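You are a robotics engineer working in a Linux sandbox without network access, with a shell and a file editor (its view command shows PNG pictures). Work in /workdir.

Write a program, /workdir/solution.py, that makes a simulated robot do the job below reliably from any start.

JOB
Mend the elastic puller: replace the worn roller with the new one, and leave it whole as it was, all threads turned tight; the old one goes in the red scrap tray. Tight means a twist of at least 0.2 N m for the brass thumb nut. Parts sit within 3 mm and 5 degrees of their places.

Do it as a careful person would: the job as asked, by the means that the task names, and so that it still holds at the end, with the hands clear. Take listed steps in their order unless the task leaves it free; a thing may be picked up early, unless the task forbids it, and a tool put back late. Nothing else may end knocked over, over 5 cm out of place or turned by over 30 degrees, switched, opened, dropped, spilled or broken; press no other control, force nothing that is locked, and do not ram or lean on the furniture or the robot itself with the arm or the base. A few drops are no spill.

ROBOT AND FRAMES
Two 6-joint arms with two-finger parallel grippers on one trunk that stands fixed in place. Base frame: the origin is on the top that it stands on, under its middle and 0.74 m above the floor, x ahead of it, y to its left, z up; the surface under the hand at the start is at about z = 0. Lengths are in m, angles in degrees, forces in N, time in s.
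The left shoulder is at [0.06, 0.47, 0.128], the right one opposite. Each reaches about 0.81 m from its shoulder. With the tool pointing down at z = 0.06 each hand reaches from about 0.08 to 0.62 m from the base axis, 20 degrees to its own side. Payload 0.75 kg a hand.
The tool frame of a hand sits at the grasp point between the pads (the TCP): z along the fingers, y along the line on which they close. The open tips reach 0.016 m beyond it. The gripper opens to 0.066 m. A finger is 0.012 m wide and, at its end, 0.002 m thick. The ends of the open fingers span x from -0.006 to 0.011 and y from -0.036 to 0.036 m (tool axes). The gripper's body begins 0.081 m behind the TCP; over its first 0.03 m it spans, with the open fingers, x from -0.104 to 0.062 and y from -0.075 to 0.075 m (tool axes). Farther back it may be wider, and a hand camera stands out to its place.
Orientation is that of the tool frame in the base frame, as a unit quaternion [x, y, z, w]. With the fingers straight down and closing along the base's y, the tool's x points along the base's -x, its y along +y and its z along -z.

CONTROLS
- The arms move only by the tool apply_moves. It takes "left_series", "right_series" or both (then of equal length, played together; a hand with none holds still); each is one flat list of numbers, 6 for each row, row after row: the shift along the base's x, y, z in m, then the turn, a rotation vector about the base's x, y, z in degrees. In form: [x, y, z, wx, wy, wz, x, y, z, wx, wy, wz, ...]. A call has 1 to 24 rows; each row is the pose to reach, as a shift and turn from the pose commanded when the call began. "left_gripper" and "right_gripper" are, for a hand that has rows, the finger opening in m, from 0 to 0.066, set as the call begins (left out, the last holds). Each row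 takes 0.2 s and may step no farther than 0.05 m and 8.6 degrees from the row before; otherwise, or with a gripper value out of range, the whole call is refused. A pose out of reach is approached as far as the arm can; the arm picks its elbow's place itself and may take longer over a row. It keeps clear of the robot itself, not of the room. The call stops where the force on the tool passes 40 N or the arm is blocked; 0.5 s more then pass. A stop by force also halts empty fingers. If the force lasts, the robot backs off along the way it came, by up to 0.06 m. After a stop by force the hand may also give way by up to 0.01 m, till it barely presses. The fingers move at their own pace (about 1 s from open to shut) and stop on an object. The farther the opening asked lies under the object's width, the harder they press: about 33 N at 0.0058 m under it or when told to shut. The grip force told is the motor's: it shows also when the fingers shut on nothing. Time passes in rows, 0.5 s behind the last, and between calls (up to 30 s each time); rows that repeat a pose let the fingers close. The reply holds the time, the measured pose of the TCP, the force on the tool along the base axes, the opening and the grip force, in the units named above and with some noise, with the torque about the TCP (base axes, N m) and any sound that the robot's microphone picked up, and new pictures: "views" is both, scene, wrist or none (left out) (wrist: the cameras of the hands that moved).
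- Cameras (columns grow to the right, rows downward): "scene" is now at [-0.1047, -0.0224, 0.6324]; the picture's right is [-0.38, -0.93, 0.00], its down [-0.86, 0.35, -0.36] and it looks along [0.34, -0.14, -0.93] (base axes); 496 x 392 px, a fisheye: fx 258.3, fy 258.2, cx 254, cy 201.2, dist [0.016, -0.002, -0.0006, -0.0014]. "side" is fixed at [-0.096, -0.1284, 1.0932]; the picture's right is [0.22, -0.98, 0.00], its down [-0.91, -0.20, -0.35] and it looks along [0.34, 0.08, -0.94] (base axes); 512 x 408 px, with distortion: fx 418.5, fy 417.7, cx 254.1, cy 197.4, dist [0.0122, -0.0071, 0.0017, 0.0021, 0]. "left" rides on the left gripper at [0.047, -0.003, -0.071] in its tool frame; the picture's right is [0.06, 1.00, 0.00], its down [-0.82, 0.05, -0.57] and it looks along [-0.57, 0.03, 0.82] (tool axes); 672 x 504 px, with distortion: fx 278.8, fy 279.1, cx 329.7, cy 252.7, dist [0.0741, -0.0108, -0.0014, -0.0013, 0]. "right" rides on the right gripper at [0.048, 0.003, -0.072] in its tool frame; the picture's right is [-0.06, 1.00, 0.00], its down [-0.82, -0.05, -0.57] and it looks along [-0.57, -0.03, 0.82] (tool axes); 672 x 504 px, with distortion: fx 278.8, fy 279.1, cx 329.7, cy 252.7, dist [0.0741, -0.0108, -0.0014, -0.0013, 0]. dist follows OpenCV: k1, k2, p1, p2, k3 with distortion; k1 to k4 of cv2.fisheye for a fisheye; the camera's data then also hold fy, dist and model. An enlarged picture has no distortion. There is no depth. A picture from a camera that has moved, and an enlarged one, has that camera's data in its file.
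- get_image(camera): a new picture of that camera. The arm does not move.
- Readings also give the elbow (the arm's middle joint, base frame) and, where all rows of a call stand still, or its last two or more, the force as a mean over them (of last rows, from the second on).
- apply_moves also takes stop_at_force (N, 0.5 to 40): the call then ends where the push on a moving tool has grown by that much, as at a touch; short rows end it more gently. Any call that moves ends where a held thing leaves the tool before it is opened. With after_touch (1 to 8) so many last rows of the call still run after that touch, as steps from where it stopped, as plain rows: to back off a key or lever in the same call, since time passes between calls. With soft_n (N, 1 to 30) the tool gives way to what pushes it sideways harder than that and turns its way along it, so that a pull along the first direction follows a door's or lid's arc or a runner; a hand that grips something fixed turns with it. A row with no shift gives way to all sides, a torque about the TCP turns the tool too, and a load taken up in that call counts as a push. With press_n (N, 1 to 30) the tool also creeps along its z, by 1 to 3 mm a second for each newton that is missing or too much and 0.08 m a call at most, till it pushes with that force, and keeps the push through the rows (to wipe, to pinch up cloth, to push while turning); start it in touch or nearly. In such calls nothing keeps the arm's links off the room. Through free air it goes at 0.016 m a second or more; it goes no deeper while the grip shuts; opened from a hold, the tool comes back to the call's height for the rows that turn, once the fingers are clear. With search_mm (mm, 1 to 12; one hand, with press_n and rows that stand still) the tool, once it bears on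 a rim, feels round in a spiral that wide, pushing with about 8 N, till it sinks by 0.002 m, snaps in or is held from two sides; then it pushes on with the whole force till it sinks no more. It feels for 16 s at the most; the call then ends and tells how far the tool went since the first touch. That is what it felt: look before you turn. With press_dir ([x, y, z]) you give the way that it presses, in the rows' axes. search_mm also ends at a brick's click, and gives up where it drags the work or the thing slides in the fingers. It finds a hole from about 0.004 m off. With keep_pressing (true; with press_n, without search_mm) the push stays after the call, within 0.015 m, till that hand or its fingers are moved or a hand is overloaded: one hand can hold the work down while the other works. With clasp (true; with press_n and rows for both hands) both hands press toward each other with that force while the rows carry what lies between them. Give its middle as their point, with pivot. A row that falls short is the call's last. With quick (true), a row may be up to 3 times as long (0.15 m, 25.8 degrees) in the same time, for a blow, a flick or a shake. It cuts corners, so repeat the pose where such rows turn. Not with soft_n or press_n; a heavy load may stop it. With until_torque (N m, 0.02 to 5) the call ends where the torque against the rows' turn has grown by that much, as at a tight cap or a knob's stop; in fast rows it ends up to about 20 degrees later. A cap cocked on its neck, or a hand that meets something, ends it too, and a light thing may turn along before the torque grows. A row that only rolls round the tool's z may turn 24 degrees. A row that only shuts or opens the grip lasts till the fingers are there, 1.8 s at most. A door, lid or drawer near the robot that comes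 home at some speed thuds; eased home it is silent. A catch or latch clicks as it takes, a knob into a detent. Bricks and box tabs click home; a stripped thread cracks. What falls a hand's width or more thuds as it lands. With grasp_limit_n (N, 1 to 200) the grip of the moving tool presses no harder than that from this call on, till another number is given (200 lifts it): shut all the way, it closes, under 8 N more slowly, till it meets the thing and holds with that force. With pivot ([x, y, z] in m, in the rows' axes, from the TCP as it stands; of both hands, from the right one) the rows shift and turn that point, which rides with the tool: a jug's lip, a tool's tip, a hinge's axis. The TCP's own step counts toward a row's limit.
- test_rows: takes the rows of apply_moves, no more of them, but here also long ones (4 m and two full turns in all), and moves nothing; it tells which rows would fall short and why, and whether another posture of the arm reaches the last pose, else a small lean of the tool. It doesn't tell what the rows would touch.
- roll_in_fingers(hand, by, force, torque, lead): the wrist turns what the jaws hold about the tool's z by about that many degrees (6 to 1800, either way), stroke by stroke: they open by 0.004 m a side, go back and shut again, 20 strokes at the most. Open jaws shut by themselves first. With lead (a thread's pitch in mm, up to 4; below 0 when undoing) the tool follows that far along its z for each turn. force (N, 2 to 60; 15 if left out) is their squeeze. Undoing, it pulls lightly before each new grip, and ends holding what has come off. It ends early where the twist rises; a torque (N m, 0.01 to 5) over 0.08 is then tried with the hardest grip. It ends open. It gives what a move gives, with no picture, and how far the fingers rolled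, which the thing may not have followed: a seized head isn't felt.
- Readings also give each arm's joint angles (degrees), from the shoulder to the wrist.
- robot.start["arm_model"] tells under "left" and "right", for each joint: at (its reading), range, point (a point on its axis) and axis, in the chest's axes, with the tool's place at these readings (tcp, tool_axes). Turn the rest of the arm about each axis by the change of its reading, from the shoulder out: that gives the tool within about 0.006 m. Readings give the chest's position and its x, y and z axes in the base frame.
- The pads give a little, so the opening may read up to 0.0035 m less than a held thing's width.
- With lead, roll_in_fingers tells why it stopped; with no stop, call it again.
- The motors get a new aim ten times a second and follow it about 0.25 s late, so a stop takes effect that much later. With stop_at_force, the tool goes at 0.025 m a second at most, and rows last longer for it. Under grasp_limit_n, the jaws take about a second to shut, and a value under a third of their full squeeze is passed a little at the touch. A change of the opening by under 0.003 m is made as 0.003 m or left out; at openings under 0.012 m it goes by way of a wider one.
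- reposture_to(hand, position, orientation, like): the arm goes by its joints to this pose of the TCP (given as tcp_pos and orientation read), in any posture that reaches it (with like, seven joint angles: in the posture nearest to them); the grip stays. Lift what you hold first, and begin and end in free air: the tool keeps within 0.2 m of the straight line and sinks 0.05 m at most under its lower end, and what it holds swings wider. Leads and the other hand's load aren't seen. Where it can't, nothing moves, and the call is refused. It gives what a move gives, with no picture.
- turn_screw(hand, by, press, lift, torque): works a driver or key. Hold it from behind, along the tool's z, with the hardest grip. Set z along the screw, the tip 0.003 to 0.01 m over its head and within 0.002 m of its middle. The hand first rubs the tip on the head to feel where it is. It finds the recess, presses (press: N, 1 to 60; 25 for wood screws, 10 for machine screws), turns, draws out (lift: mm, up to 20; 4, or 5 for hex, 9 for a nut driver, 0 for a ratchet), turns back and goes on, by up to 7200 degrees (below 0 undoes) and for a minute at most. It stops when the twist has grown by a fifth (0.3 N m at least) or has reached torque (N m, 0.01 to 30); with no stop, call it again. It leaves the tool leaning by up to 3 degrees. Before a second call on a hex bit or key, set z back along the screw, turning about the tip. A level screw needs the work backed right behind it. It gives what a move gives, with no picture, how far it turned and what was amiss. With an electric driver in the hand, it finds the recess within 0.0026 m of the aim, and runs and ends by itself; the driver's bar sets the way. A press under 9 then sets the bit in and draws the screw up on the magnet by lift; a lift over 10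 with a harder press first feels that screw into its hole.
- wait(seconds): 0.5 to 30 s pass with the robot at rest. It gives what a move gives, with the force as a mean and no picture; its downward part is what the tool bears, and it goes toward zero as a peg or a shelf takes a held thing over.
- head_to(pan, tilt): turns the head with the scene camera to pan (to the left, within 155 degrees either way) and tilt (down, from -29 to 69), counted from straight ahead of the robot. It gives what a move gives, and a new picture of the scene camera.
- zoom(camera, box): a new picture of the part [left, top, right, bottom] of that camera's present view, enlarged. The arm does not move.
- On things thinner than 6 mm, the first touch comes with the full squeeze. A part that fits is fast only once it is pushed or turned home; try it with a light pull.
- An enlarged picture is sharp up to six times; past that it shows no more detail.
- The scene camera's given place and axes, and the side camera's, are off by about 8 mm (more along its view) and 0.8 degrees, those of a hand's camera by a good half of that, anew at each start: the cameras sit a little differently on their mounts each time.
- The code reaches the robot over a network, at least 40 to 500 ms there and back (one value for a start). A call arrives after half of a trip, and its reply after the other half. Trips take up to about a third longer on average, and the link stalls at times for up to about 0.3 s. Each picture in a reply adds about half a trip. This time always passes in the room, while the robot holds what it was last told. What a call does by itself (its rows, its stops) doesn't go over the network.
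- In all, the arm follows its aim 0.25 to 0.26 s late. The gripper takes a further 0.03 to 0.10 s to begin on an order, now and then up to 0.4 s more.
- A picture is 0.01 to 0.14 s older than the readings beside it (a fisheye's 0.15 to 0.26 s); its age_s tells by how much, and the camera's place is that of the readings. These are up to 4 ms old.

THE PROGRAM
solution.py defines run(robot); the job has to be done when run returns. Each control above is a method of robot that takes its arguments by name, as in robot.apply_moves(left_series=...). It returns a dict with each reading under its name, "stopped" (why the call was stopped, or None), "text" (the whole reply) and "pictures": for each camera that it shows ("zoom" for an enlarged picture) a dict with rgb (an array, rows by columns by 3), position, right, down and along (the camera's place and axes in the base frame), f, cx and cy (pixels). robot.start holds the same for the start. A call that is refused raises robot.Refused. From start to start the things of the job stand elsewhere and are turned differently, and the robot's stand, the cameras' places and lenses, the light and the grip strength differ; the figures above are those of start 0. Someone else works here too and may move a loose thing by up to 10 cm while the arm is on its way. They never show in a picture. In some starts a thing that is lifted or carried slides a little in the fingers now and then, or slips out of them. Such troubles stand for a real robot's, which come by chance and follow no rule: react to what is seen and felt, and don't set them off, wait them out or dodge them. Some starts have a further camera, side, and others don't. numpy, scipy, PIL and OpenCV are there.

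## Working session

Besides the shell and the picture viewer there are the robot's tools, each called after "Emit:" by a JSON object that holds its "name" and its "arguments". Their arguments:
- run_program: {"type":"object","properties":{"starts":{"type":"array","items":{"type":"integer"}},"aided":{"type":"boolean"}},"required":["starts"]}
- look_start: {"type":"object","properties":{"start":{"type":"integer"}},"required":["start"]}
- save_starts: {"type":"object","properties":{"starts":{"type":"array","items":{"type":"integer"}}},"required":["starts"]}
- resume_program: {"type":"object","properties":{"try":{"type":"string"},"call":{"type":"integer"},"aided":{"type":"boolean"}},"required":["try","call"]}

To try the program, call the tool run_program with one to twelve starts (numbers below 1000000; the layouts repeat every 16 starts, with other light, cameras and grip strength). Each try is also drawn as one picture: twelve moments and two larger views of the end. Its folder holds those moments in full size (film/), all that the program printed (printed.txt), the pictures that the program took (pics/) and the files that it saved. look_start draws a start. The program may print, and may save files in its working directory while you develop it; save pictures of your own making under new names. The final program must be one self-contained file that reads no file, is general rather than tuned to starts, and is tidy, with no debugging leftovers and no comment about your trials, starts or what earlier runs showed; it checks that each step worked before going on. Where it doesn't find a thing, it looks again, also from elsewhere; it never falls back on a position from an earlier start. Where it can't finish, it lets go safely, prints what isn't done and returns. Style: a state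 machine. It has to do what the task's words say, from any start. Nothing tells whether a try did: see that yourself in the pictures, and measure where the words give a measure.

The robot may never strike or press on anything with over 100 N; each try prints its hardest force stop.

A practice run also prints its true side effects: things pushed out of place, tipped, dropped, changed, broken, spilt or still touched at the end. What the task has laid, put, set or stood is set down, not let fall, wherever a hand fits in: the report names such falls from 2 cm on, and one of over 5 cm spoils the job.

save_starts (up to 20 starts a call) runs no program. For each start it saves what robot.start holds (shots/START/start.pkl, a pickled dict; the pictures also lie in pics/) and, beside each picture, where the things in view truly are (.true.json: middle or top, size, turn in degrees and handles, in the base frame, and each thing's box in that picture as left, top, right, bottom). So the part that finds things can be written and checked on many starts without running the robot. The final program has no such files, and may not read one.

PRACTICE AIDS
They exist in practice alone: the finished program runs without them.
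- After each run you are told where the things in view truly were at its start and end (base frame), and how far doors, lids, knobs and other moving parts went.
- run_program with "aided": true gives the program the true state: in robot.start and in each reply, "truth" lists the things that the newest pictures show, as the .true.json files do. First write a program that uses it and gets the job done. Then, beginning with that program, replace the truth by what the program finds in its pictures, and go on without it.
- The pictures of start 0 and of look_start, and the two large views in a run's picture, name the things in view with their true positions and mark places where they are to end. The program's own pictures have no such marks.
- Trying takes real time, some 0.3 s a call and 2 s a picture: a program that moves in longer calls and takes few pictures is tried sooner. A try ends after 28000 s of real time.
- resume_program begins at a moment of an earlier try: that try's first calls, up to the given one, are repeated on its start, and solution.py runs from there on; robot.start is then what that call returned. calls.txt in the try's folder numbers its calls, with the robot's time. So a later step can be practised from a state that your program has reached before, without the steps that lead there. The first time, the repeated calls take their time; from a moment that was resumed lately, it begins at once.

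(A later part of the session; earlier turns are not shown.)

```bash
cd /workdir && cat src/50_scene.py
```

```text
# ---------------------------------------------------------------- finding things by their colour

HUES = {"red": (5, 24, 0.35, 9), "orange": (-45, 18, 0.45, 9), "brown": (-35, 25, 0.2, -0.3),
        "yellow": (-82, 18, 0.4, 9), "blue": (140, 35, 0.3, 9)}
BENCH_TO_GREY = np.array([0.10, 0.125, 0.0])


def tints(view):
    """For each pixel the logarithms of red over green, of blue over green, and of green."""
    levels = np.log(cv2.GaussianBlur(view.smooth, (0, 0), 0.8) + 10)
    return np.dstack([levels[..., 0] - levels[..., 1], levels[..., 2] - levels[..., 1], levels[..., 1]])


def bench_tint(views):
    """The commonest greenish tint in the part of these views that the fingers leave free."""
    samples = np.vstack([tints(view)[:view.height // 3:3, ::3].reshape(-1, 3) for view in views])
    green = (-samples[:, :2].mean(1)).clip(0.01, 0.15)
    counts, reds, blues = np.histogram2d(*samples[:, :2].T, 120, [(-0.6, 0.6)] * 2, weights=green ** 2)
    red, blue = np.unravel_index(cv2.GaussianBlur(counts, (0, 0), 1.5).argmax(), counts.shape)
    return np.median(samples[norm(samples[:, :2] - [reds[red], blues[blue]], axis=1) < 0.04], axis=0)


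def coloured(tint, colour):
    """Which of these tints, taken relative to the bench's, are of a colour."""
    if colour == "bench":
        return (tint[..., :2].mean(-1) < 0.04) & (np.abs(tint[..., 0] - tint[..., 1]) < 0.16) & (tint[..., 2] > -1.3)
    red, blue, light = np.moveaxis(tint - BENCH_TO_GREY, -1, 0)
    strength = np.hypot(red, blue)
    if colour == "white":
        return (strength < 0.1) & (light > -0.4)
    if colour == "black":
        return (strength < 0.16) & (red + blue > -0.12) & (light < -0.3)
    hue, leeway, least, lightest = HUES[colour]
    return (np.abs(wrap(np.arctan2(blue, red) / DEG - hue)) < leeway) & (strength > least) & (light < lightest)


def level_grid(xs, ys, z, cell):
    """Points of a level grid; its rows run along x and its columns along y."""
    x, y = np.meshgrid(np.arange(*xs, cell), np.arange(*ys, cell), indexing="ij")
    return np.dstack([x, y, 0 * x + z]).astype(float)


def within(points, half):
    """Which points lie over a disc or, where `half` has two sizes, over a rectangle."""
    if half[0] == half[1]:
        return norm(points[..., :2], axis=-1) <= half[0]
    return (np.abs(points[..., :2]) <= half).all(-1)


def footprint(half, yaw, cell, size):
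    span = (-size * cell, size * cell + 0.1)
    return within(level_grid(span, span, 0, cell) @ rot(UP * yaw * DEG), half).astype(np.float32)


def stripes(mask, cell):
    """What of a mask belongs to stripes and fields that are longer than any round part."""
    lines = (footprint(np.array([cell / 2, 38]), yaw, cell, 13).astype(np.uint8) for yaw in range(0, 180, 10))
    return np.max([cv2.morphologyEx(mask.astype(np.uint8), cv2.MORPH_OPEN, line) for line in lines], 0)


def likely_places(mask, cell, half, count):
    """Where a mask fills a footprint and not its surroundings: a list of (merit, row, column, yaw)."""
    half, merits = np.array(half, float), []
    size, yaws = int((norm(half) + 19) / cell), [0] if half[0] == half[1] else range(-90, 90, 6)
    for yaw in yaws:
        inner = footprint(half, yaw, cell, size)
        outer = footprint(half + 13, yaw, cell, size) - footprint(half + 5, yaw, cell, size)
        kernel = inner / inner.sum() - 0.6 * outer / outer.sum()
        merits.append(cv2.filter2D(mask.astype(np.float32), -1, kernel, borderType=cv2.BORDER_CONSTANT))
    best, turn, places = np.max(merits, 0), np.argmax(merits, 0), []
    for _ in range(count):
        _, merit, _, (column, row) = cv2.minMaxLoc(best)
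        places.append((merit, row, column, yaws[turn[row, column]]))
        cv2.circle(best, (column, row), int(half.max() / cell) + 2, -1, -1)
    return places


def puller_guesses(view, puller):
    """Poses in the base frame where a view from the head shows something like the puller, the likeliest first."""
    grid = level_grid((60, 600), (-500, 300), 113, 3)
    pixels = view.project(carry(inv(view.told), grid.reshape(-1, 3))).reshape(*grid.shape[:2], 2)
    colours = view.sample(view.smooth, pixels) + 20
    blue = ((np.log(colours[..., 2] / colours[..., 0]) - 0.3) / 0.5).clip(0, 1) * view.shows(pixels)
    fits = [search(view, puller, [inv(view.told) @ upright(*grid[row, column, :2], 0, yaw + flip)], spread([15, 15, 8], [1, 1, 6]), 6)
            for merit, row, column, yaw in likely_places(blue, 3, (13, 45), 3) if merit > 0.15 for flip in (0, 180)]
    places = [view.told @ fit.seen for fit in sorted(fits, key=lambda fit: -fit.share) if fit.share > 0.5]
    return [upright(*place[:2, 3], 0, yaw_of(place)) for place in places]


# ---------------------------------------------------------------- what is known of the bench

class Scene:
    """The puller, its parts, the tray, and a map of the bench round them.

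    Its views are those of the hand's camera, with their `camera` pose in the world and the hand's `covers`.
    """

    CELL, XS, YS = 3.0, (-420, 330), (-450, 360)
    GAP = 28.0

    def __init__(self):
        self.frame, self.parts, self.built = frame_shape(), make_parts(), {}
        self.tray = Thing("scrap tray", tray_shape(), "red", (54.7, 45), 30, 180)
        self.grid = level_grid(self.XS, self.YS, 0, self.CELL)
        self.bare, self.heights = np.zeros(self.grid.shape[:2], bool), np.zeros(self.grid.shape[:2])
        self.robot, self.tint = None, None

    def puller(self, but=None):
        """The frame with the parts that are on it."""
        fitted = tuple(part.fitted and part is not but for part in self.parts)
        if fitted not in self.built:
            shape = self.frame
            for part in (part for part, on in zip(self.parts, fitted) if on):
                shape = shape.plus(part.shape, part.home[:3, 3])
            self.built[fitted] = shape
        return self.built[fitted]

    def loose(self, but=None):
        """The things that lie about at known places."""
        things = [self.tray] + [part for part in self.parts if not part.fitted]
        return [thing for thing in things if thing.pose is not None and thing is not but]

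    def covers(self, view, but):
        world = inv(view.camera)
        others = [(thing.shape, world @ thing.pose, 0.0) for thing in self.loose(but)]
        return view.covers + [(self.puller(but), world, 0.0)] + others

    def hides(self, eye, points, but):
        hidden = self.puller().hides(eye, points, -0.5)
        for thing in self.loose(but):
            hidden |= thing.shape.hides(carry(inv(thing.pose), eye), carry(inv(thing.pose), points), -0.5)
        return hidden

    def in_tray(self, place, margin=0.0):
        return self.tray.pose is not None and within(carry(inv(self.tray.pose), place[:3, 3]), self.tray.half - margin)

    def footprints(self, margin, but=None):
        taken = within(self.grid + [9, 0, 0], np.array([43, 94]) + margin)
        for thing in self.loose(but):
            taken |= within(carry(inv(thing.spot(thing.pose)), self.grid), thing.half + margin)
        return taken

    def tints_at(self, view, z, covers=None):
        """A view's tints, relative to the bench's, laid out on the map at height z; and where they count."""
        small = self.grid[::2, ::2].reshape(-1, 3) + UP * z
        ahead = carry(inv(view.camera), small)
        open_ = view.shows(view.project(ahead)) & (ahead[:, 2] > 0.55 * norm(ahead, axis=1))
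        for cover, where, margin in covers or view.covers + [(self.puller(), inv(view.camera), 1.0)]:
            back = inv(where)
            open_[open_] = ~cover.hides(back[:3, 3], carry(back, ahead[open_]), margin)
        open_ = open_.reshape(self.grid[::2, ::2].shape[:2]).repeat(2, 0).repeat(2, 1)
        pixels = view.project(carry(inv(view.camera), self.grid.reshape(-1, 3) + UP * z))
        return view.sample(tints(view), pixels.reshape(*open_.shape, 2)) - self.tint, open_

    def chart(self, views):
        """Maps where the bench is bare. Tape counts as bare."""
        self.tint = bench_tint(views) if self.tint is None else self.tint
        self.bare[:] = False
        for view in views:
            tint, open_ = self.tints_at(view, 0)
            flat = (open_ & (coloured(tint, "bench") | coloured(tint, "yellow"))).astype(np.uint8)
            flat = cv2.morphologyEx(cv2.medianBlur(flat, 3), cv2.MORPH_CLOSE, np.ones((3, 3)))
            self.bare |= cv2.morphologyEx(flat, cv2.MORPH_OPEN, np.ones((5, 5))) > 0
        _, labels, sizes, _ = cv2.connectedComponentsWithStats((self.bare | self.footprints(10)).astype(np.uint8))
        self.bare &= sizes[labels, cv2.CC_STAT_AREA] > 1000

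    def raise_heights(self):
        """What is neither bare nor known is taken to rise steeply from its rim, as a leaning leaflet does."""
        strange = ~(self.bare | self.footprints(14))
        depth = cv2.distanceTransform(strange.astype(np.uint8), cv2.DIST_L2, 3) * self.CELL
        self.heights = (2.0 * depth).clip(0, 270)

    def cell_of(self, points):
        index = ((points[..., :2] - [self.XS[0], self.YS[0]]) / self.CELL).round().astype(int)
        return tuple(np.moveaxis(index.clip(0, np.array(self.bare.shape) - 1), -1, 0))

    def gap(self, points, but):
        """How near these points come to a known thing."""
        gaps = [self.puller(but).distance(points).min(), self.robot.distance(points).min()]
        return min(gaps + [thing.shape.distance(carry(inv(thing.pose), points)).min() for thing in self.loose(but)])

    def clearance(self, points, but):
        """How near these points come to anything but the bench."""
        heights = self.heights[self.cell_of(points)]
        return min(self.gap(points, but), np.where(heights > 12, 0.45 * (points[:, 2] - heights), 99).min())

    def locate(self, thing, view, guess, shift, radius):
        """Fits a thing near a guessed pose, whose height and tilt it keeps; gives its pose in the world and the fit."""
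        spin = {0: 0, 90: 45, 180: 6}[thing.period] if tilt_of(guess) < 20 else 0
        axes = np.kron(np.eye(2), guess[:3, :3])
        prior = axes.T @ spread((shift, shift, 0.7), (0.7, 0.7, 6)) @ axes
        guesses = spun(inv(view.camera) @ guess, range(-spin, spin + 1, 6))
        fit = search(view.by_redness() if thing is self.tray else view, thing.shape, guesses, prior, radius, self.covers(view, thing))
        seen = view.camera @ fit.seen
        turn = rot(UP * rotvec(seen[:3, :3] @ guess[:3, :3].T)[2])
        return pose((*seen[:2, 3], guess[2, 3]), turn @ guess[:3, :3]), fit

    def any_way(self, part, view, spot, step, radius):
        """Fits a part that lies about a spot in an unknown attitude; gives a pose and a fit for each tilt."""
        world, covers = inv(view.camera), self.covers(view, part)
        fits = [search(view, part.shape, [world @ part.stood(attitude, spot) for attitude in group], spread(6, 8), radius, covers, 2)
                for group in part.attitudes(step)]
        return [(view.camera @ fit.seen, fit) for fit in fits]

    def examine(self, part, views):
        """The pose near a part's last one, in any attitude, that suits two close views best; None if none suits both."""
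        found = []
        for first, second in (views, views[::-1]):
            for place, fit in self.any_way(part, first, part.spot(part.pose), 15, 35):
                if fit.sound:
                    there = search(second, part.shape, [inv(second.camera) @ place], 0.1 * fit.info + spread(6, 8), 8,
                                   self.covers(second, part), 2)
                    place = second.camera @ there.seen
                    back = Fit(first, part.shape, inv(first.camera) @ place, spread(0.2, 0.2), self.covers(first, part), (2.5, 1.5))
                    if there.sound and back.sound and self.stands_free(part, place):
                        found.append((there.count * there.share + back.count * back.share, place))
        return self.settled(part, max(found, key=lambda entry: entry[0])[1]) if found else None

    def settled(self, part, place):
        """A part that is nearly flat is taken to be flat, and one near the bench or the tray's floor to lie on it."""
        spot = part.spot(place)
        level = TRAY_FLOOR if self.in_tray(spot) else 0.0
        spot = at_height(spot, level) if abs(spot[2, 3] - level) < 3 else spot
        if part.two_faced and tilt_of(place) > 90:
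            place = place @ tipped(180)
        flat = abs(wrap(tilt_of(place), 180)) < 5
        return part.stood(tipped(180 * round(tilt_of(place) / 180)) if flat else pose(turn=(inv(spot) @ place)[:3, :3]), spot)

    def stands_free(self, thing, place):
        """Whether a thing could be at this place: in no part, and with bench or known things round it."""
        middle = carry(place, [UP * thing.height / 2])
        for other in self.parts if thing is not self.tray else []:
            there = other.home if other.fitted else other.pose
            if other is not thing and there is not None and other.shape.distance(carry(inv(there), middle))[0] < 3:
                return False
        local = carry(inv(thing.spot(place)), self.grid)
        rim = within(local, thing.half + 24) & ~within(local, thing.half + 12)
        return (self.bare | self.footprints(6, thing))[rim].mean() > 0.4

    def patches(self, thing, view):
        """Where a view shows a thing's colour and size on the bench, in the tray or on the puller: a list of (merit, spot)."""
        found = []
        for level in (0,) if thing is self.tray else (0, PLATE_TOP, 105):
            tint, open_ = self.tints_at(view, level + thing.height * (0.6 if thing is self.tray else 0.9))
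            open_ &= level == 0 or within(self.grid + [9, 0, 0], np.array([43, 75]) + thing.half[1])
            mask = coloured(tint, thing.colour) & open_
            if thing.period != 180:
                mask = mask - 0.7 * stripes(mask, self.CELL)
            for merit, row, column, yaw in likely_places(mask, self.CELL, thing.half, 4):
                spot = upright(*self.grid[row, column, :2], level, yaw)
                if merit > 0.25:
                    found.append((merit, raised(spot, TRAY_FLOOR) if self.in_tray(spot) else spot))
        return found

    def sightings(self, thing, view):
        """Poses in which a view seems to show a thing: a list of (merit, pose)."""
        found = []
        for merit, spot in self.patches(thing, view):
            if thing is self.tray:
                options = [self.locate(thing, view, guess, 8, 10) for guess in spun(spot, (0, 90))]
            else:
                options = self.any_way(thing, view, spot, 30, 10)
            found += [((fit.share + fit.all_round) * fit.count ** 0.25 * merit ** 0.5, place) for place, fit in options
                      if fit.share > 0.55 and fit.count > 30 and self.stands_free(thing, place)]
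        return found

    def is_still_there(self, thing, views):
        fits = (self.locate(thing, view, thing.pose, 1, 2) for view in views)
        return any(fit.share > 0.7 and fit.count > 30 and norm((place - thing.pose)[:3, 3]) < 3 for place, fit in fits)

    def find(self, things, views):
        """Maps the bench and looks for those of the things that are not where they were; gives those that no view shows."""
        lost = [thing for thing in things if thing.pose is None or not thing.sure or not self.is_still_there(thing, views)]
        for thing in lost:
            thing.pose, thing.sure = None, False
        self.chart(views)
        for thing in lost:
            places = []
            for _, place in sorted((entry for view in views for entry in self.sightings(thing, view)), key=lambda entry: -entry[0]):
                if all(norm((thing.spot(place) - thing.spot(other))[:2, 3]) > 25 for other in places):
                    places.append(place)
            thing.pose, *thing.other_poses = places[:4] or [None]
        self.raise_heights()
        self.tell_apart([thing for thing in lost if thing.pose is not None])
        return [thing for thing in lost if thing.pose is None]

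    @staticmethod
    def tell_apart(things):
        """Of two things or two ends that look alike, each is taken to be the one that has moved least."""
        def way(thing, other):
            return norm((thing.left_at - other.pose)[:3, 3])

        for a, b in combinations(things, 2):
            if a.colour == b.colour and way(a, b) + way(b, a) < way(a, a) + way(b, b):
                a.pose, b.pose = b.pose, a.pose
        for thing in things:
            if thing.period == 180 and abs(wrap(yaw_of(thing.pose) - yaw_of(thing.left_at))) > 90:
                thing.pose = thing.pose @ upright(0, 0, 0, 180)

    def lift_of(self, part, view):
        """How high over its place a view shows a part on its pin; None if it does not show it there."""
        turns = range(-45, 45, 15) if part.period == 90 else [0]
        lifts = np.arange(0, part.pin_top - part.home[2, 3] + 2, 4)
        guesses = [inv(view.camera) @ part.home @ upright(0, 0, lift, turn) for lift in lifts for turn in turns]
        prior = spread((0.6, 0.6, 30), (0.7, 0.7, 40 if part.period == 90 else 3))
        fit = search(view, part.shape, guesses, prior, 3, self.covers(view, part), 5)
        place = inv(part.home) @ view.camera @ fit.seen
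        return place[2, 3] if fit.share > 0.6 and norm(place[:2, 3]) < 2.5 and place[2, 3] > -2 else None

    def is_clear(self, view, part, place):
        """Whether a view shows bare bench round a place; the map takes note of what is not."""
        tint, open_ = self.tints_at(view, 0, [(shape, where, 4.0) for shape, where, _ in self.covers(view, part)])
        spot = open_ & within(carry(inv(part.spot(place)), self.grid), part.half + 16)
        taken = (spot & ~coloured(tint, "bench") & ~coloured(tint, "yellow")).astype(np.uint8)
        taken = cv2.morphologyEx(taken, cv2.MORPH_OPEN, np.ones((3, 3))) > 0
        self.bare &= ~taken
        return not taken.any()

    def tray_spots(self):
        shifts = sorted(((x, y) for x in (0, -12, 12, -24, 24) for y in (0, -12, 12)), key=norm)
        return [self.tray.pose @ pose((x, y, TRAY_FLOOR)) for x, y in shifts]

    def parking_spots(self, part):
        """Spots at which a part would stand free on the bench, the nearest to the puller first."""
        taken = (~self.bare | self.footprints(0, part)).astype(np.float32)
        size, places = int((norm(part.half) + 1.5 * self.GAP) / self.CELL), []
        for yaw in (0, 90) if part.period == 180 else (0,):
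            kernel = footprint(part.half + self.GAP, yaw, self.CELL, size)
            free = cv2.filter2D(taken, -1, kernel, borderType=cv2.BORDER_REPLICATE) < 3
            places += [(x, y, yaw) for x, y, _ in self.grid[::4, ::4][free[::4, ::4]]]
        places.sort(key=lambda place: np.hypot(*place[:2]) + 1.5 * max(place[0] + 20, 0) + 1.5 * max(place[1] - 40, 0))
        return [upright(x, y, 0, yaw) for x, y, yaw in places]
```

```bash
cd /workdir && sed -n 1,400p src/60_job.py
```

```text
# ---------------------------------------------------------------- the job

def noise_at(point, shift=0.15, turn=0.04):
    """Scatter of the world's pose as the camera sees it, from a hand that is at this point."""
    lever = np.eye(6)
    lever[:3, 3:] = np.cross(np.eye(3), point)
    return lever @ np.linalg.inv(spread(shift, turn)) @ lever.T


class Job:
    """A state machine: each state does one step, checks it, and returns the next state."""

    PATIENCE, MOST_CHOICES = 20, 120
    CRUISE = 182.0
    STROKE = 150.0
    TWIST = 0.35
    SEATED = 2.0
    LEANS = (0, -15, 15, -30, 30, -45, 35)
    LOOKS = [(45, 20), (45, 60), (85, 40), (85, 90), (130, 70)]
    ANY_TURN = np.arange(-180, 180, 15)
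    LEFT_REST = np.array([0.30, 0.47, 0.33])
    HEAD_TURNS = [(-20, 62), (5, 55), (-45, 55), (-20, 42)]
    CALIBRATION_POSES = [(0, 0, 205, 60), (0, -60, 190, 100), (0, 40, 190, 0), (0, 0, 185, -50), (0, 0, 180, 180)]
    STATIONS = [[(150, -190, 0), (220, -80, 0), (320, -130, 0), (410, -220, 0), (330, -330, 90), (200, -260, 90), (260, -90, 90)],
                [(190, -60, 90), (300, -110, 140), (400, -200, 140), (420, -380, 90), (270, -330, 0), (170, -230, -60), (200, -90, -60)]]

    def __init__(self, robot):
        self.robot, self.hand, self.scene = robot, Hand(robot), Scene()
        self.wheel, *self.nuts, self.bridge, self.flange, self.worn, self.new = self.scene.parts
        self.order = [self.new, self.flange, self.bridge, *self.nuts, self.wheel]
        self.keyed = {self.new: (0, 90, 180, 270), self.bridge: (0,)}
        self.part, self.hold, self.grasped = None, None, None
        self.guesses, self.calibrated, self.choices, self.setbacks = [], False, 0, 0
        self.state = self.park_left_arm

    def run(self):
        while self.state:
            self.step()

    def step(self):
        try:
            self.state = self.state()
        except (Setback, np.linalg.LinAlgError) as setback:
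            print(f"{self.state.__name__}: {setback}")
            self.setbacks += 1
            if self.state in (self.give_up, self.withdraw):
                self.state = self.report
            else:
                self.state = self.recover if self.setbacks <= self.PATIENCE else self.give_up

    # ------------------------------------------------------------ looking

    def look(self, radius=0, turns=(0,)):
        """Takes a picture from the hand and refines the calibration on the puller, if that is in view."""
        hand, calibration = self.hand, self.hand.calibration
        view = hand.look()
        tool = inv(calibration.seat())
        view.fingers = [(finger_bulk(hand.width), tool, 1.5)]
        view.covers = view.fingers + ([] if self.hold is None else [(self.part.shape, tool @ self.hold, 2.0)])

        def world(errors):
            return inv(calibration.tool(hand.joints, errors) @ calibration.seat(errors))

        noise, puller = noise_at(hand.tool[:3, 3]), self.scene.puller()
        guess, prior = calibration.expect(world, noise)
        if radius:
            view.fit = search(view, puller, spun(guess, turns), prior, radius, view.covers, 4)
        else:
            view.fit = Fit(view, puller, guess, prior, view.covers)
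        if view.fit.share > 0.6 and view.fit.count > 80:
            calibration.learn(world, view.fit, noise)
        view.camera = hand.tool @ calibration.seat()
        return view

    def look_at_fingers(self):
        """Finds how the camera sits on the hand."""
        hand, calibration = self.hand, self.hand.calibration
        view, shape, noise = hand.look(), finger_shape(hand.width), np.linalg.inv(spread(0.1, 0.1))

        def tool(errors):
            return inv(calibration.seat(errors))

        guess, prior = calibration.expect(tool, noise)
        fit = Fit(view, shape, guess, prior, (), (5, 3, 2, 1.5), strongest_shift(view, shape, guess, 18, 1.5))
        if fit.share > 0.85:
            calibration.learn(tool, fit, noise)
        return fit.share > 0.85

    def look_at_held(self):
        """Measures how the part sits in the fingers, where it may have slid or swung about the line between the pads."""
        view, part, seat = self.look(), self.part, self.hand.calibration.seat()
        guess, axes = inv(seat) @ self.grasped, np.kron(np.eye(2), self.grasped[:3, :3])
        fit = search(view, part.shape, [guess], spread((1.5, 1.5, 0.5), (0.5, 0.5, 3)), 8, view.fingers)
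        for most in (24, 60):
            slides = [moved(guess, axes.T @ np.r_[0, 0, z, 0, swing * DEG, 0])
                      for z in (-4, 0, 4, 8) for swing in range(-most, most + 1, 6)]
            prior = axes.T @ spread((8, 0.7, 8), (0.7, 0.6 * most, 3)) @ axes
            slid = search(view, part.shape, slides, prior, 45, view.fingers, 4)
            best = slid if slid.count > 1.1 * fit.count + 4 else fit
            if best.sound and self.hand.holds():
                self.hold = seat @ best.seen
                self.grasped = self.hold if best is slid else self.grasped
                return view
        raise Setback(f"the {part.name} was not seen in the fingers")

    def sight(self, thing, view, radius):
        """Finds a loose thing anew near the place where it was."""
        place, fit = self.scene.locate(thing, view, thing.pose, 5, radius)
        thing.pose = place if fit.sound else None
        if not fit.sound:
            raise Setback(f"the {thing.name} is not where it was")

    def look_at_pin(self, part):
        """Notes whether a part is on its pin and how high it sits there, from two sides if need be."""
        for yaw in (40, 140):
            self.travel(hand_down(*part.home[:2, 3], 185, yaw))
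            lift = self.scene.lift_of(part, self.look(8))
            if lift is not None:
                break
        part.fitted, part.lift = lift is not None, max(lift or 0.0, 0.0)
        part.fast = part.fast and part.fitted and part.lift < self.SEATED

    # ------------------------------------------------------------ planning

    def room(self, tool, part, width=None):
        """How clear of everything but a part the open hand is at this pose and on its way out."""
        top = at_height(backed(tool, 45), self.CRUISE)
        needed = [tool] if tilt_of(tool) > 172 else [hand_down(*top[:3, 3], yaw_of(top)), top, tool]
        if not all(map(self.hand.reaches, needed)):
            return -99.0
        skin = hand_points(width or part.opening)
        way_out = np.vstack([carry(backed(tool, way), skin) for way in (0, 8, 20, 32, 45, 70, 110)])
        return min(self.scene.clearance(way_out, part), carry(tool, skin[skin[:, 2] < -40])[:, 2].min() - 5)

    def roomiest(self, tools, rooms, least):
        """The numbers of the tool poses with more room than `least`; first those with much room and little turning."""
        turns = np.array([abs(self.hand.last_joint(tool) - 30) for tool in tools])
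        return [i for i in np.argsort(0.02 * turns - np.minimum(rooms, 12)) if rooms[i] > least]

    def lifts_out(self, part, place, tool):
        """Whether a loose part is free to follow the tool on its way out."""
        core = 0.8 * part.corners + 0.1 * part.height * UP
        way_out = np.vstack([carry(backed(tool, way) @ inv(tool) @ place, core) for way in range(3, 110, 3)])
        return self.scene.gap(way_out, part) > 0

    def plan_grasp(self, part, place, most=180):
        """The tool pose that holds a part most nearly upright and, if it can be, fit for putting it on.

        None if no grasp has room that is within `most` degrees of the part's axis.
        """
        for swing, tools in part.grasps(place, (0,) if part.fitted else self.LEANS):
            if swing > most:
                break
            rooms = [self.room(tool, part) for tool in tools]
            if part in self.keyed and not swing:
                later = [max(self.room(home @ inv(place) @ tool, part) for home in spun(part.home, self.keyed[part])) for tool in tools]
                rooms = np.minimum(rooms, np.maximum(2 * np.array(later), 2.6))
            for i in self.roomiest(tools, rooms, 2.5):
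                if part.fitted or self.lifts_out(part, place, tools[i]):
                    return tools[i]
        return None

    def plan_grasp_on_pin(self, part):
        grasp = self.plan_grasp(part, raised(part.home, part.lift))
        if grasp is None:
            raise Setback(f"there is no room to grip the {part.name}")
        return grasp

    def with_room(self, places, least):
        """Those of these poses for the held part that leave the hand room, the best first."""
        tools = [place @ inv(self.hold) for place in places]
        return [places[i] for i in self.roomiest(tools, [self.room(tool, self.part) for tool in tools], least)]

    def attitudes_to_leave(self):
        """Attitudes in which the hand can set the held part down, the upright one first; it may tip the last degrees by itself."""
        for rest in (0,) if self.part is self.bridge else (0, 90, -90, 180):
            lean = wrap(lean_of(inv(self.hold)) + rest)
            short = lean - np.clip(lean, min(self.LEANS), max(self.LEANS))
            if abs(short) < 16 or self.part is self.bridge:
                yield tipped(rest - short, self.hold[1, :3])

    def plan_setting_down(self):
        """A pose for the held part: in the tray for the worn roller, else on a free spot of the bench.

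        A part that cannot be stood upright yet is laid where the next grasp can raise it further.
        """
        scene, part = self.scene, self.part
        spots = scene.tray_spots() if part is self.worn and tilt_of(self.hold) > 160 else scene.parking_spots(part)[:600:5]
        for attitude, least, spot in product(self.attitudes_to_leave(), (10.0, 4.0), spots):
            places = [part.stood(attitude, turned) for turned in spun(spot, (0, 180) if part is self.bridge else self.ANY_TURN)]
            for place in self.with_room(places, least):
                if tilt_of(place) < 45 or self.plan_grasp(part, place, tilt_of(place) - 32) is not None:
                    return place
        scene.tray.pose = None
        raise Setback(f"there is no room to set the {part.name} down")

    def plan_looks(self, part):
        """Two tool poses from which the camera has a close view of a loose part, from different sides; none if there is no room."""
        scene, corners, options = self.scene, carry(part.pose, part.corners), []
        for yaw, (height, aside) in product(self.ANY_TURN[::2], self.LOOKS):
            tool = hand_down(*part.spot(part.pose)[:2, 3], corners[:, 2].max() + height, yaw) @ pose((aside, 0, 0))
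            if self.room(tool, None, WIDE_OPEN) > 6:
                hidden = scene.hides((tool @ self.hand.calibration.seat())[:3, 3], corners, part).mean()
                options.append((hidden + height / 500 + abs(self.hand.last_joint(tool)) / 3000, yaw, tool))
        if not options:
            return []
        _, yaw, first = min(options, key=lambda option: option[0])
        return [first, min(options, key=lambda option: option[0] - min(abs(wrap(option[1] - yaw)), 90) / 200)[2]]

    def plan_drag(self, part):
        """A tool pose with the nearly shut fingertips on a part's top, and the shift that takes the part into the open."""
        corners = carry(part.pose, part.corners)
        upper = corners[corners[:, 2] > corners[:, 2].mean()]
        shift = max((rot(UP * angle * DEG) @ [28, 0, 0] for angle in self.ANY_TURN),
                    key=lambda way: sum(self.scene.clearance(upper + share * way, part) for share in (0.1, 0.3, 0.6, 1)))
        for lean in (0, -30, 30):
            tools = [hand_down(*part.spot(part.pose)[:2, 3], corners[:, 2].max(), yaw) @ tipped(lean) @ pose((-PAD_X, 0, -TIP))
                     for yaw in self.ANY_TURN]
            rooms = [min(self.room(at @ tool, part, 6) for at in (pose(), pose(shift))) for tool in tools]
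            for i in self.roomiest(tools, rooms, 2.0):
                return tools[i], shift
        raise Setback(f"there is no room to get at the {part.name}")

    def sits_well(self):
        """Whether the held part can be fitted as it is held. A nut has to lie on the wrist's axis."""
        part, hold = self.part, self.hold
        lean, depth = 180 - tilt_of(hold), hold[2, 3] - part.grasp[1]
        if part in self.nuts:
            return lean < 2.0 and abs(hold[0, 3]) < 1.8 and -3 < depth < 5
        return lean < 6.0 and abs(hold[0, 3] - part.grasp[0]) < 6 and -2 < depth < 6

    # ------------------------------------------------------------ moving

    def travel(self, goal, height=CRUISE):
        """Goes up, across and down. The hand crosses upright, and does not turn near the mast."""
        mast, corners = self.hand.calibration.base()[:2, 3], []
        if self.hold is not None:
            height = max(height, PULLER_TOP + 17 + carry(self.hold, self.part.corners)[:, 2].max())
        for end in (self.hand.tool, goal):
            top = at_height(end, max(height, end[2, 3]))
            out = top[:2, 3] - mast
            away = mast + out * max(1, 200 / norm(out))
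            corners.append([top, hand_down(*top[:3, 3], yaw_of(top)), hand_down(*away, top[2, 3], yaw_of(top))])
        self.hand.glide(*corners[0], *corners[1][::-1], goal, step=35)

    def rise(self, height=CRUISE - 10):
        self.hand.glide(at_height(self.hand.tool, max(height, self.hand.tool[2, 3])), step=8)

    def slide(self, goal, leg=8.0):
        """Moves along a pin or towards a surface in short legs, wiggling where it is held up; tells whether it arrived."""
        hand, lead = self.hand, 0.0
        begin, end = hand.tool[2, 3], goal[2, 3]
        for z in np.linspace(begin, end, int(np.ceil(abs(end - begin) / leg)) + 1)[1:]:
            for wiggle in (0, 0, 1.5, 3, 6):
                hand.glide(at_height(goal, z + lead), step=4, free=False)
                if wiggle:
                    hand.shake(wiggle * DEG)
                lag = z - hand.tool[2, 3]
                if abs(lag) < 3:
                    break
                lead = np.clip(lead + 0.6 * lag, -4, 4)
            else:
                return False
        return True

    def close_on(self, part, place):
        """Shuts the fingers and checks by their opening that the part is between them."""
        hand = self.hand
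        hand.grip(0)
        if not -4.5 < hand.width - part.width < 1.5:
            raise Setback(f"the fingers missed the {part.name}")
        self.hold = inv(hand.tool) @ place
        self.hold[1, 3] = 0
        self.grasped = self.hold

    def let_go(self):
        self.hold = None
        self.hand.grip(self.part.opening)

    def underside(self):
        return (self.hand.tool @ self.hold)[2, 3]

    def comes_along(self):
        """Pulls lightly at the gripped part and tells whether it is free."""
        hand = self.hand
        aim, tool = hand.aim, hand.tool
        for pull in (7, 10):
            hand.send([aim + hand.calibration.joints(raised(tool, pull), hand.joints) - hand.joints] * 2)
            rise = hand.tool[2, 3] - tool[2, 3]
            if rise > 2.0:
                return True
            if rise < 1.3:
                break
        hand.send([aim])
        return False

    def pull_wheel(self):
        hand = self.hand
        begin = hand.tool
        for rise in range(6, 40, 3):
            hand.glide(raised(begin, rise), step=5, free=False)
            if hand.tool[2, 3] > begin[2, 3] + 6:
                return
        raise Setback("the hand wheel does not come off")

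    def press(self, goal, most):
        """Aims ever deeper below a pose until something snaps, the hand passes that pose or it pushes with `most` N."""
        hand, snapped = self.hand, False
        for depth in range(0, 45, 2):
            whole = hand.drive(hand.route([raised(goal, -depth)], 5), free=False)
            snapped = hand.heard("snap")
            if snapped or not whole or hand.push > most or hand.tool[2, 3] < goal[2, 3] - 2.5:
                break
        hand.glide(hand.tool, free=False)
        return snapped

    def grip_nut(self, angle):
        """Turns the open hand to this angle of its last joint, centres it round the nut on its stud and grips it."""
        hand, part = self.hand, self.part
        place = raised(part.home, part.lift)
        hand.roll(angle)
        hand.go(hand_down(*place[:2, 3], place[2, 3] + part.grasp[1], yaw_of(hand.tool)), 0.5, 0.8, step=8)
        self.close_on(part, place)

    def unscrew(self):
        hand, part = self.hand, self.part
        for _ in range(16):
            self.grip_nut(self.STROKE)
            hand.roll(-self.STROKE)
            part.lift = min(part.lift + STROKE_LEAD, STUD_TOP - part.home[2, 3])
            if self.comes_along():
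                return
            self.let_go()
        raise Setback(f"the {part.name} does not come off")

    def turn_home(self, drags):
        """Turns the gripped nut in short steps until it is tight or the stroke is used up; gives the highest twist.

        `drags` collects the readings of the wrist's friction alone.
        """
        hand, twist, past = self.hand, 0.0, 0
        while hand.aim[5] < self.STROKE * DEG and twist < self.TWIST and past < 10:
            hand.roll(hand.aim[5] / DEG + (3 if past else 10))
            reading = hand.twist - np.median(drags)
            if reading > 0.08 or twist > 0.15:
                twist, past = max(twist, reading), past + 1
            else:
                past = 0
                drags.append(hand.twist)
        return twist

    def line_up(self, place):
        """Brings the held part's hole just over its pin."""
        hand, part = self.hand, self.part
        for height, leeway in ((10, 1.5), (2.5, 0.35)):
            self.look_at_held()
            if not self.sits_well():
                raise Setback(f"the {part.name} has slid in the fingers")
            over = at_height(place, part.pin_top + height)
            hand.go(over @ inv(self.hold), leeway, 2 * leeway, 0.6, self.hold[:3, 3], step=8, tries=20)

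    def dip(self, depth):
        """Lowers the lined-up part to this depth under the top of its pin, with as little sway as can be."""
        sink = self.underside() - self.part.pin_top + depth
        self.hand.nudge(np.r_[0, 0, -sink, 0, 0, 0], [0.15, 0.15, 1, 3 * DEG, 3 * DEG, DEG], self.hold[:3, 3], free=False)

    # ------------------------------------------------------------ states: finding things

    def park_left_arm(self):
        """The left hand is not needed; it waits on its own side."""
        place = np.array(self.hand.reply["left_tcp_pos"])
        if place[1] < 0.35:
            way = self.LEFT_REST - place
            rows = [[*way[:2] * share, way[2] * min(1, 4 * share), 0, 0, 0] for share in np.linspace(0, 1, 25)[1:]]
            reply = self.hand.call("apply_moves", left_series=np.ravel(rows).tolist())
            if reply["left_tcp_pos"][1] < 0.35:
                raise Setback("the left hand did not get out of the way")
        return self.find_puller

    def find_puller(self):
        """Looks for the puller from the head."""
        for pan, tilt in self.HEAD_TURNS:
            if self.guesses:
                break
            picture = self.hand.call("head_to", pan=pan + 3 * (self.setbacks % 4), tilt=tilt)["pictures"]["scene"]
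            self.guesses = puller_guesses(View(picture), self.scene.puller())
        if not self.guesses:
            self.hand.glide(self.hand.calibration.base() @ hand_down(300, -470, 320, 0))
            raise Setback("the puller was not found")
        return self.calibrate

    def calibrate(self):
        """Looks at the puller from several sides, to learn where the hand truly is."""
        hand, scene = self.hand, self.scene
        hand.calibration = Calibration(hand.chain, hand.calibration.told_seat, inv(self.guesses.pop(0)))
        hand.take_aim()
        hand.settle()
        self.travel(hand_down(-30, -20, 290, 0), 310)
        fingers = self.look_at_fingers()
        view = self.look(70, range(-15, 16, 3))
```

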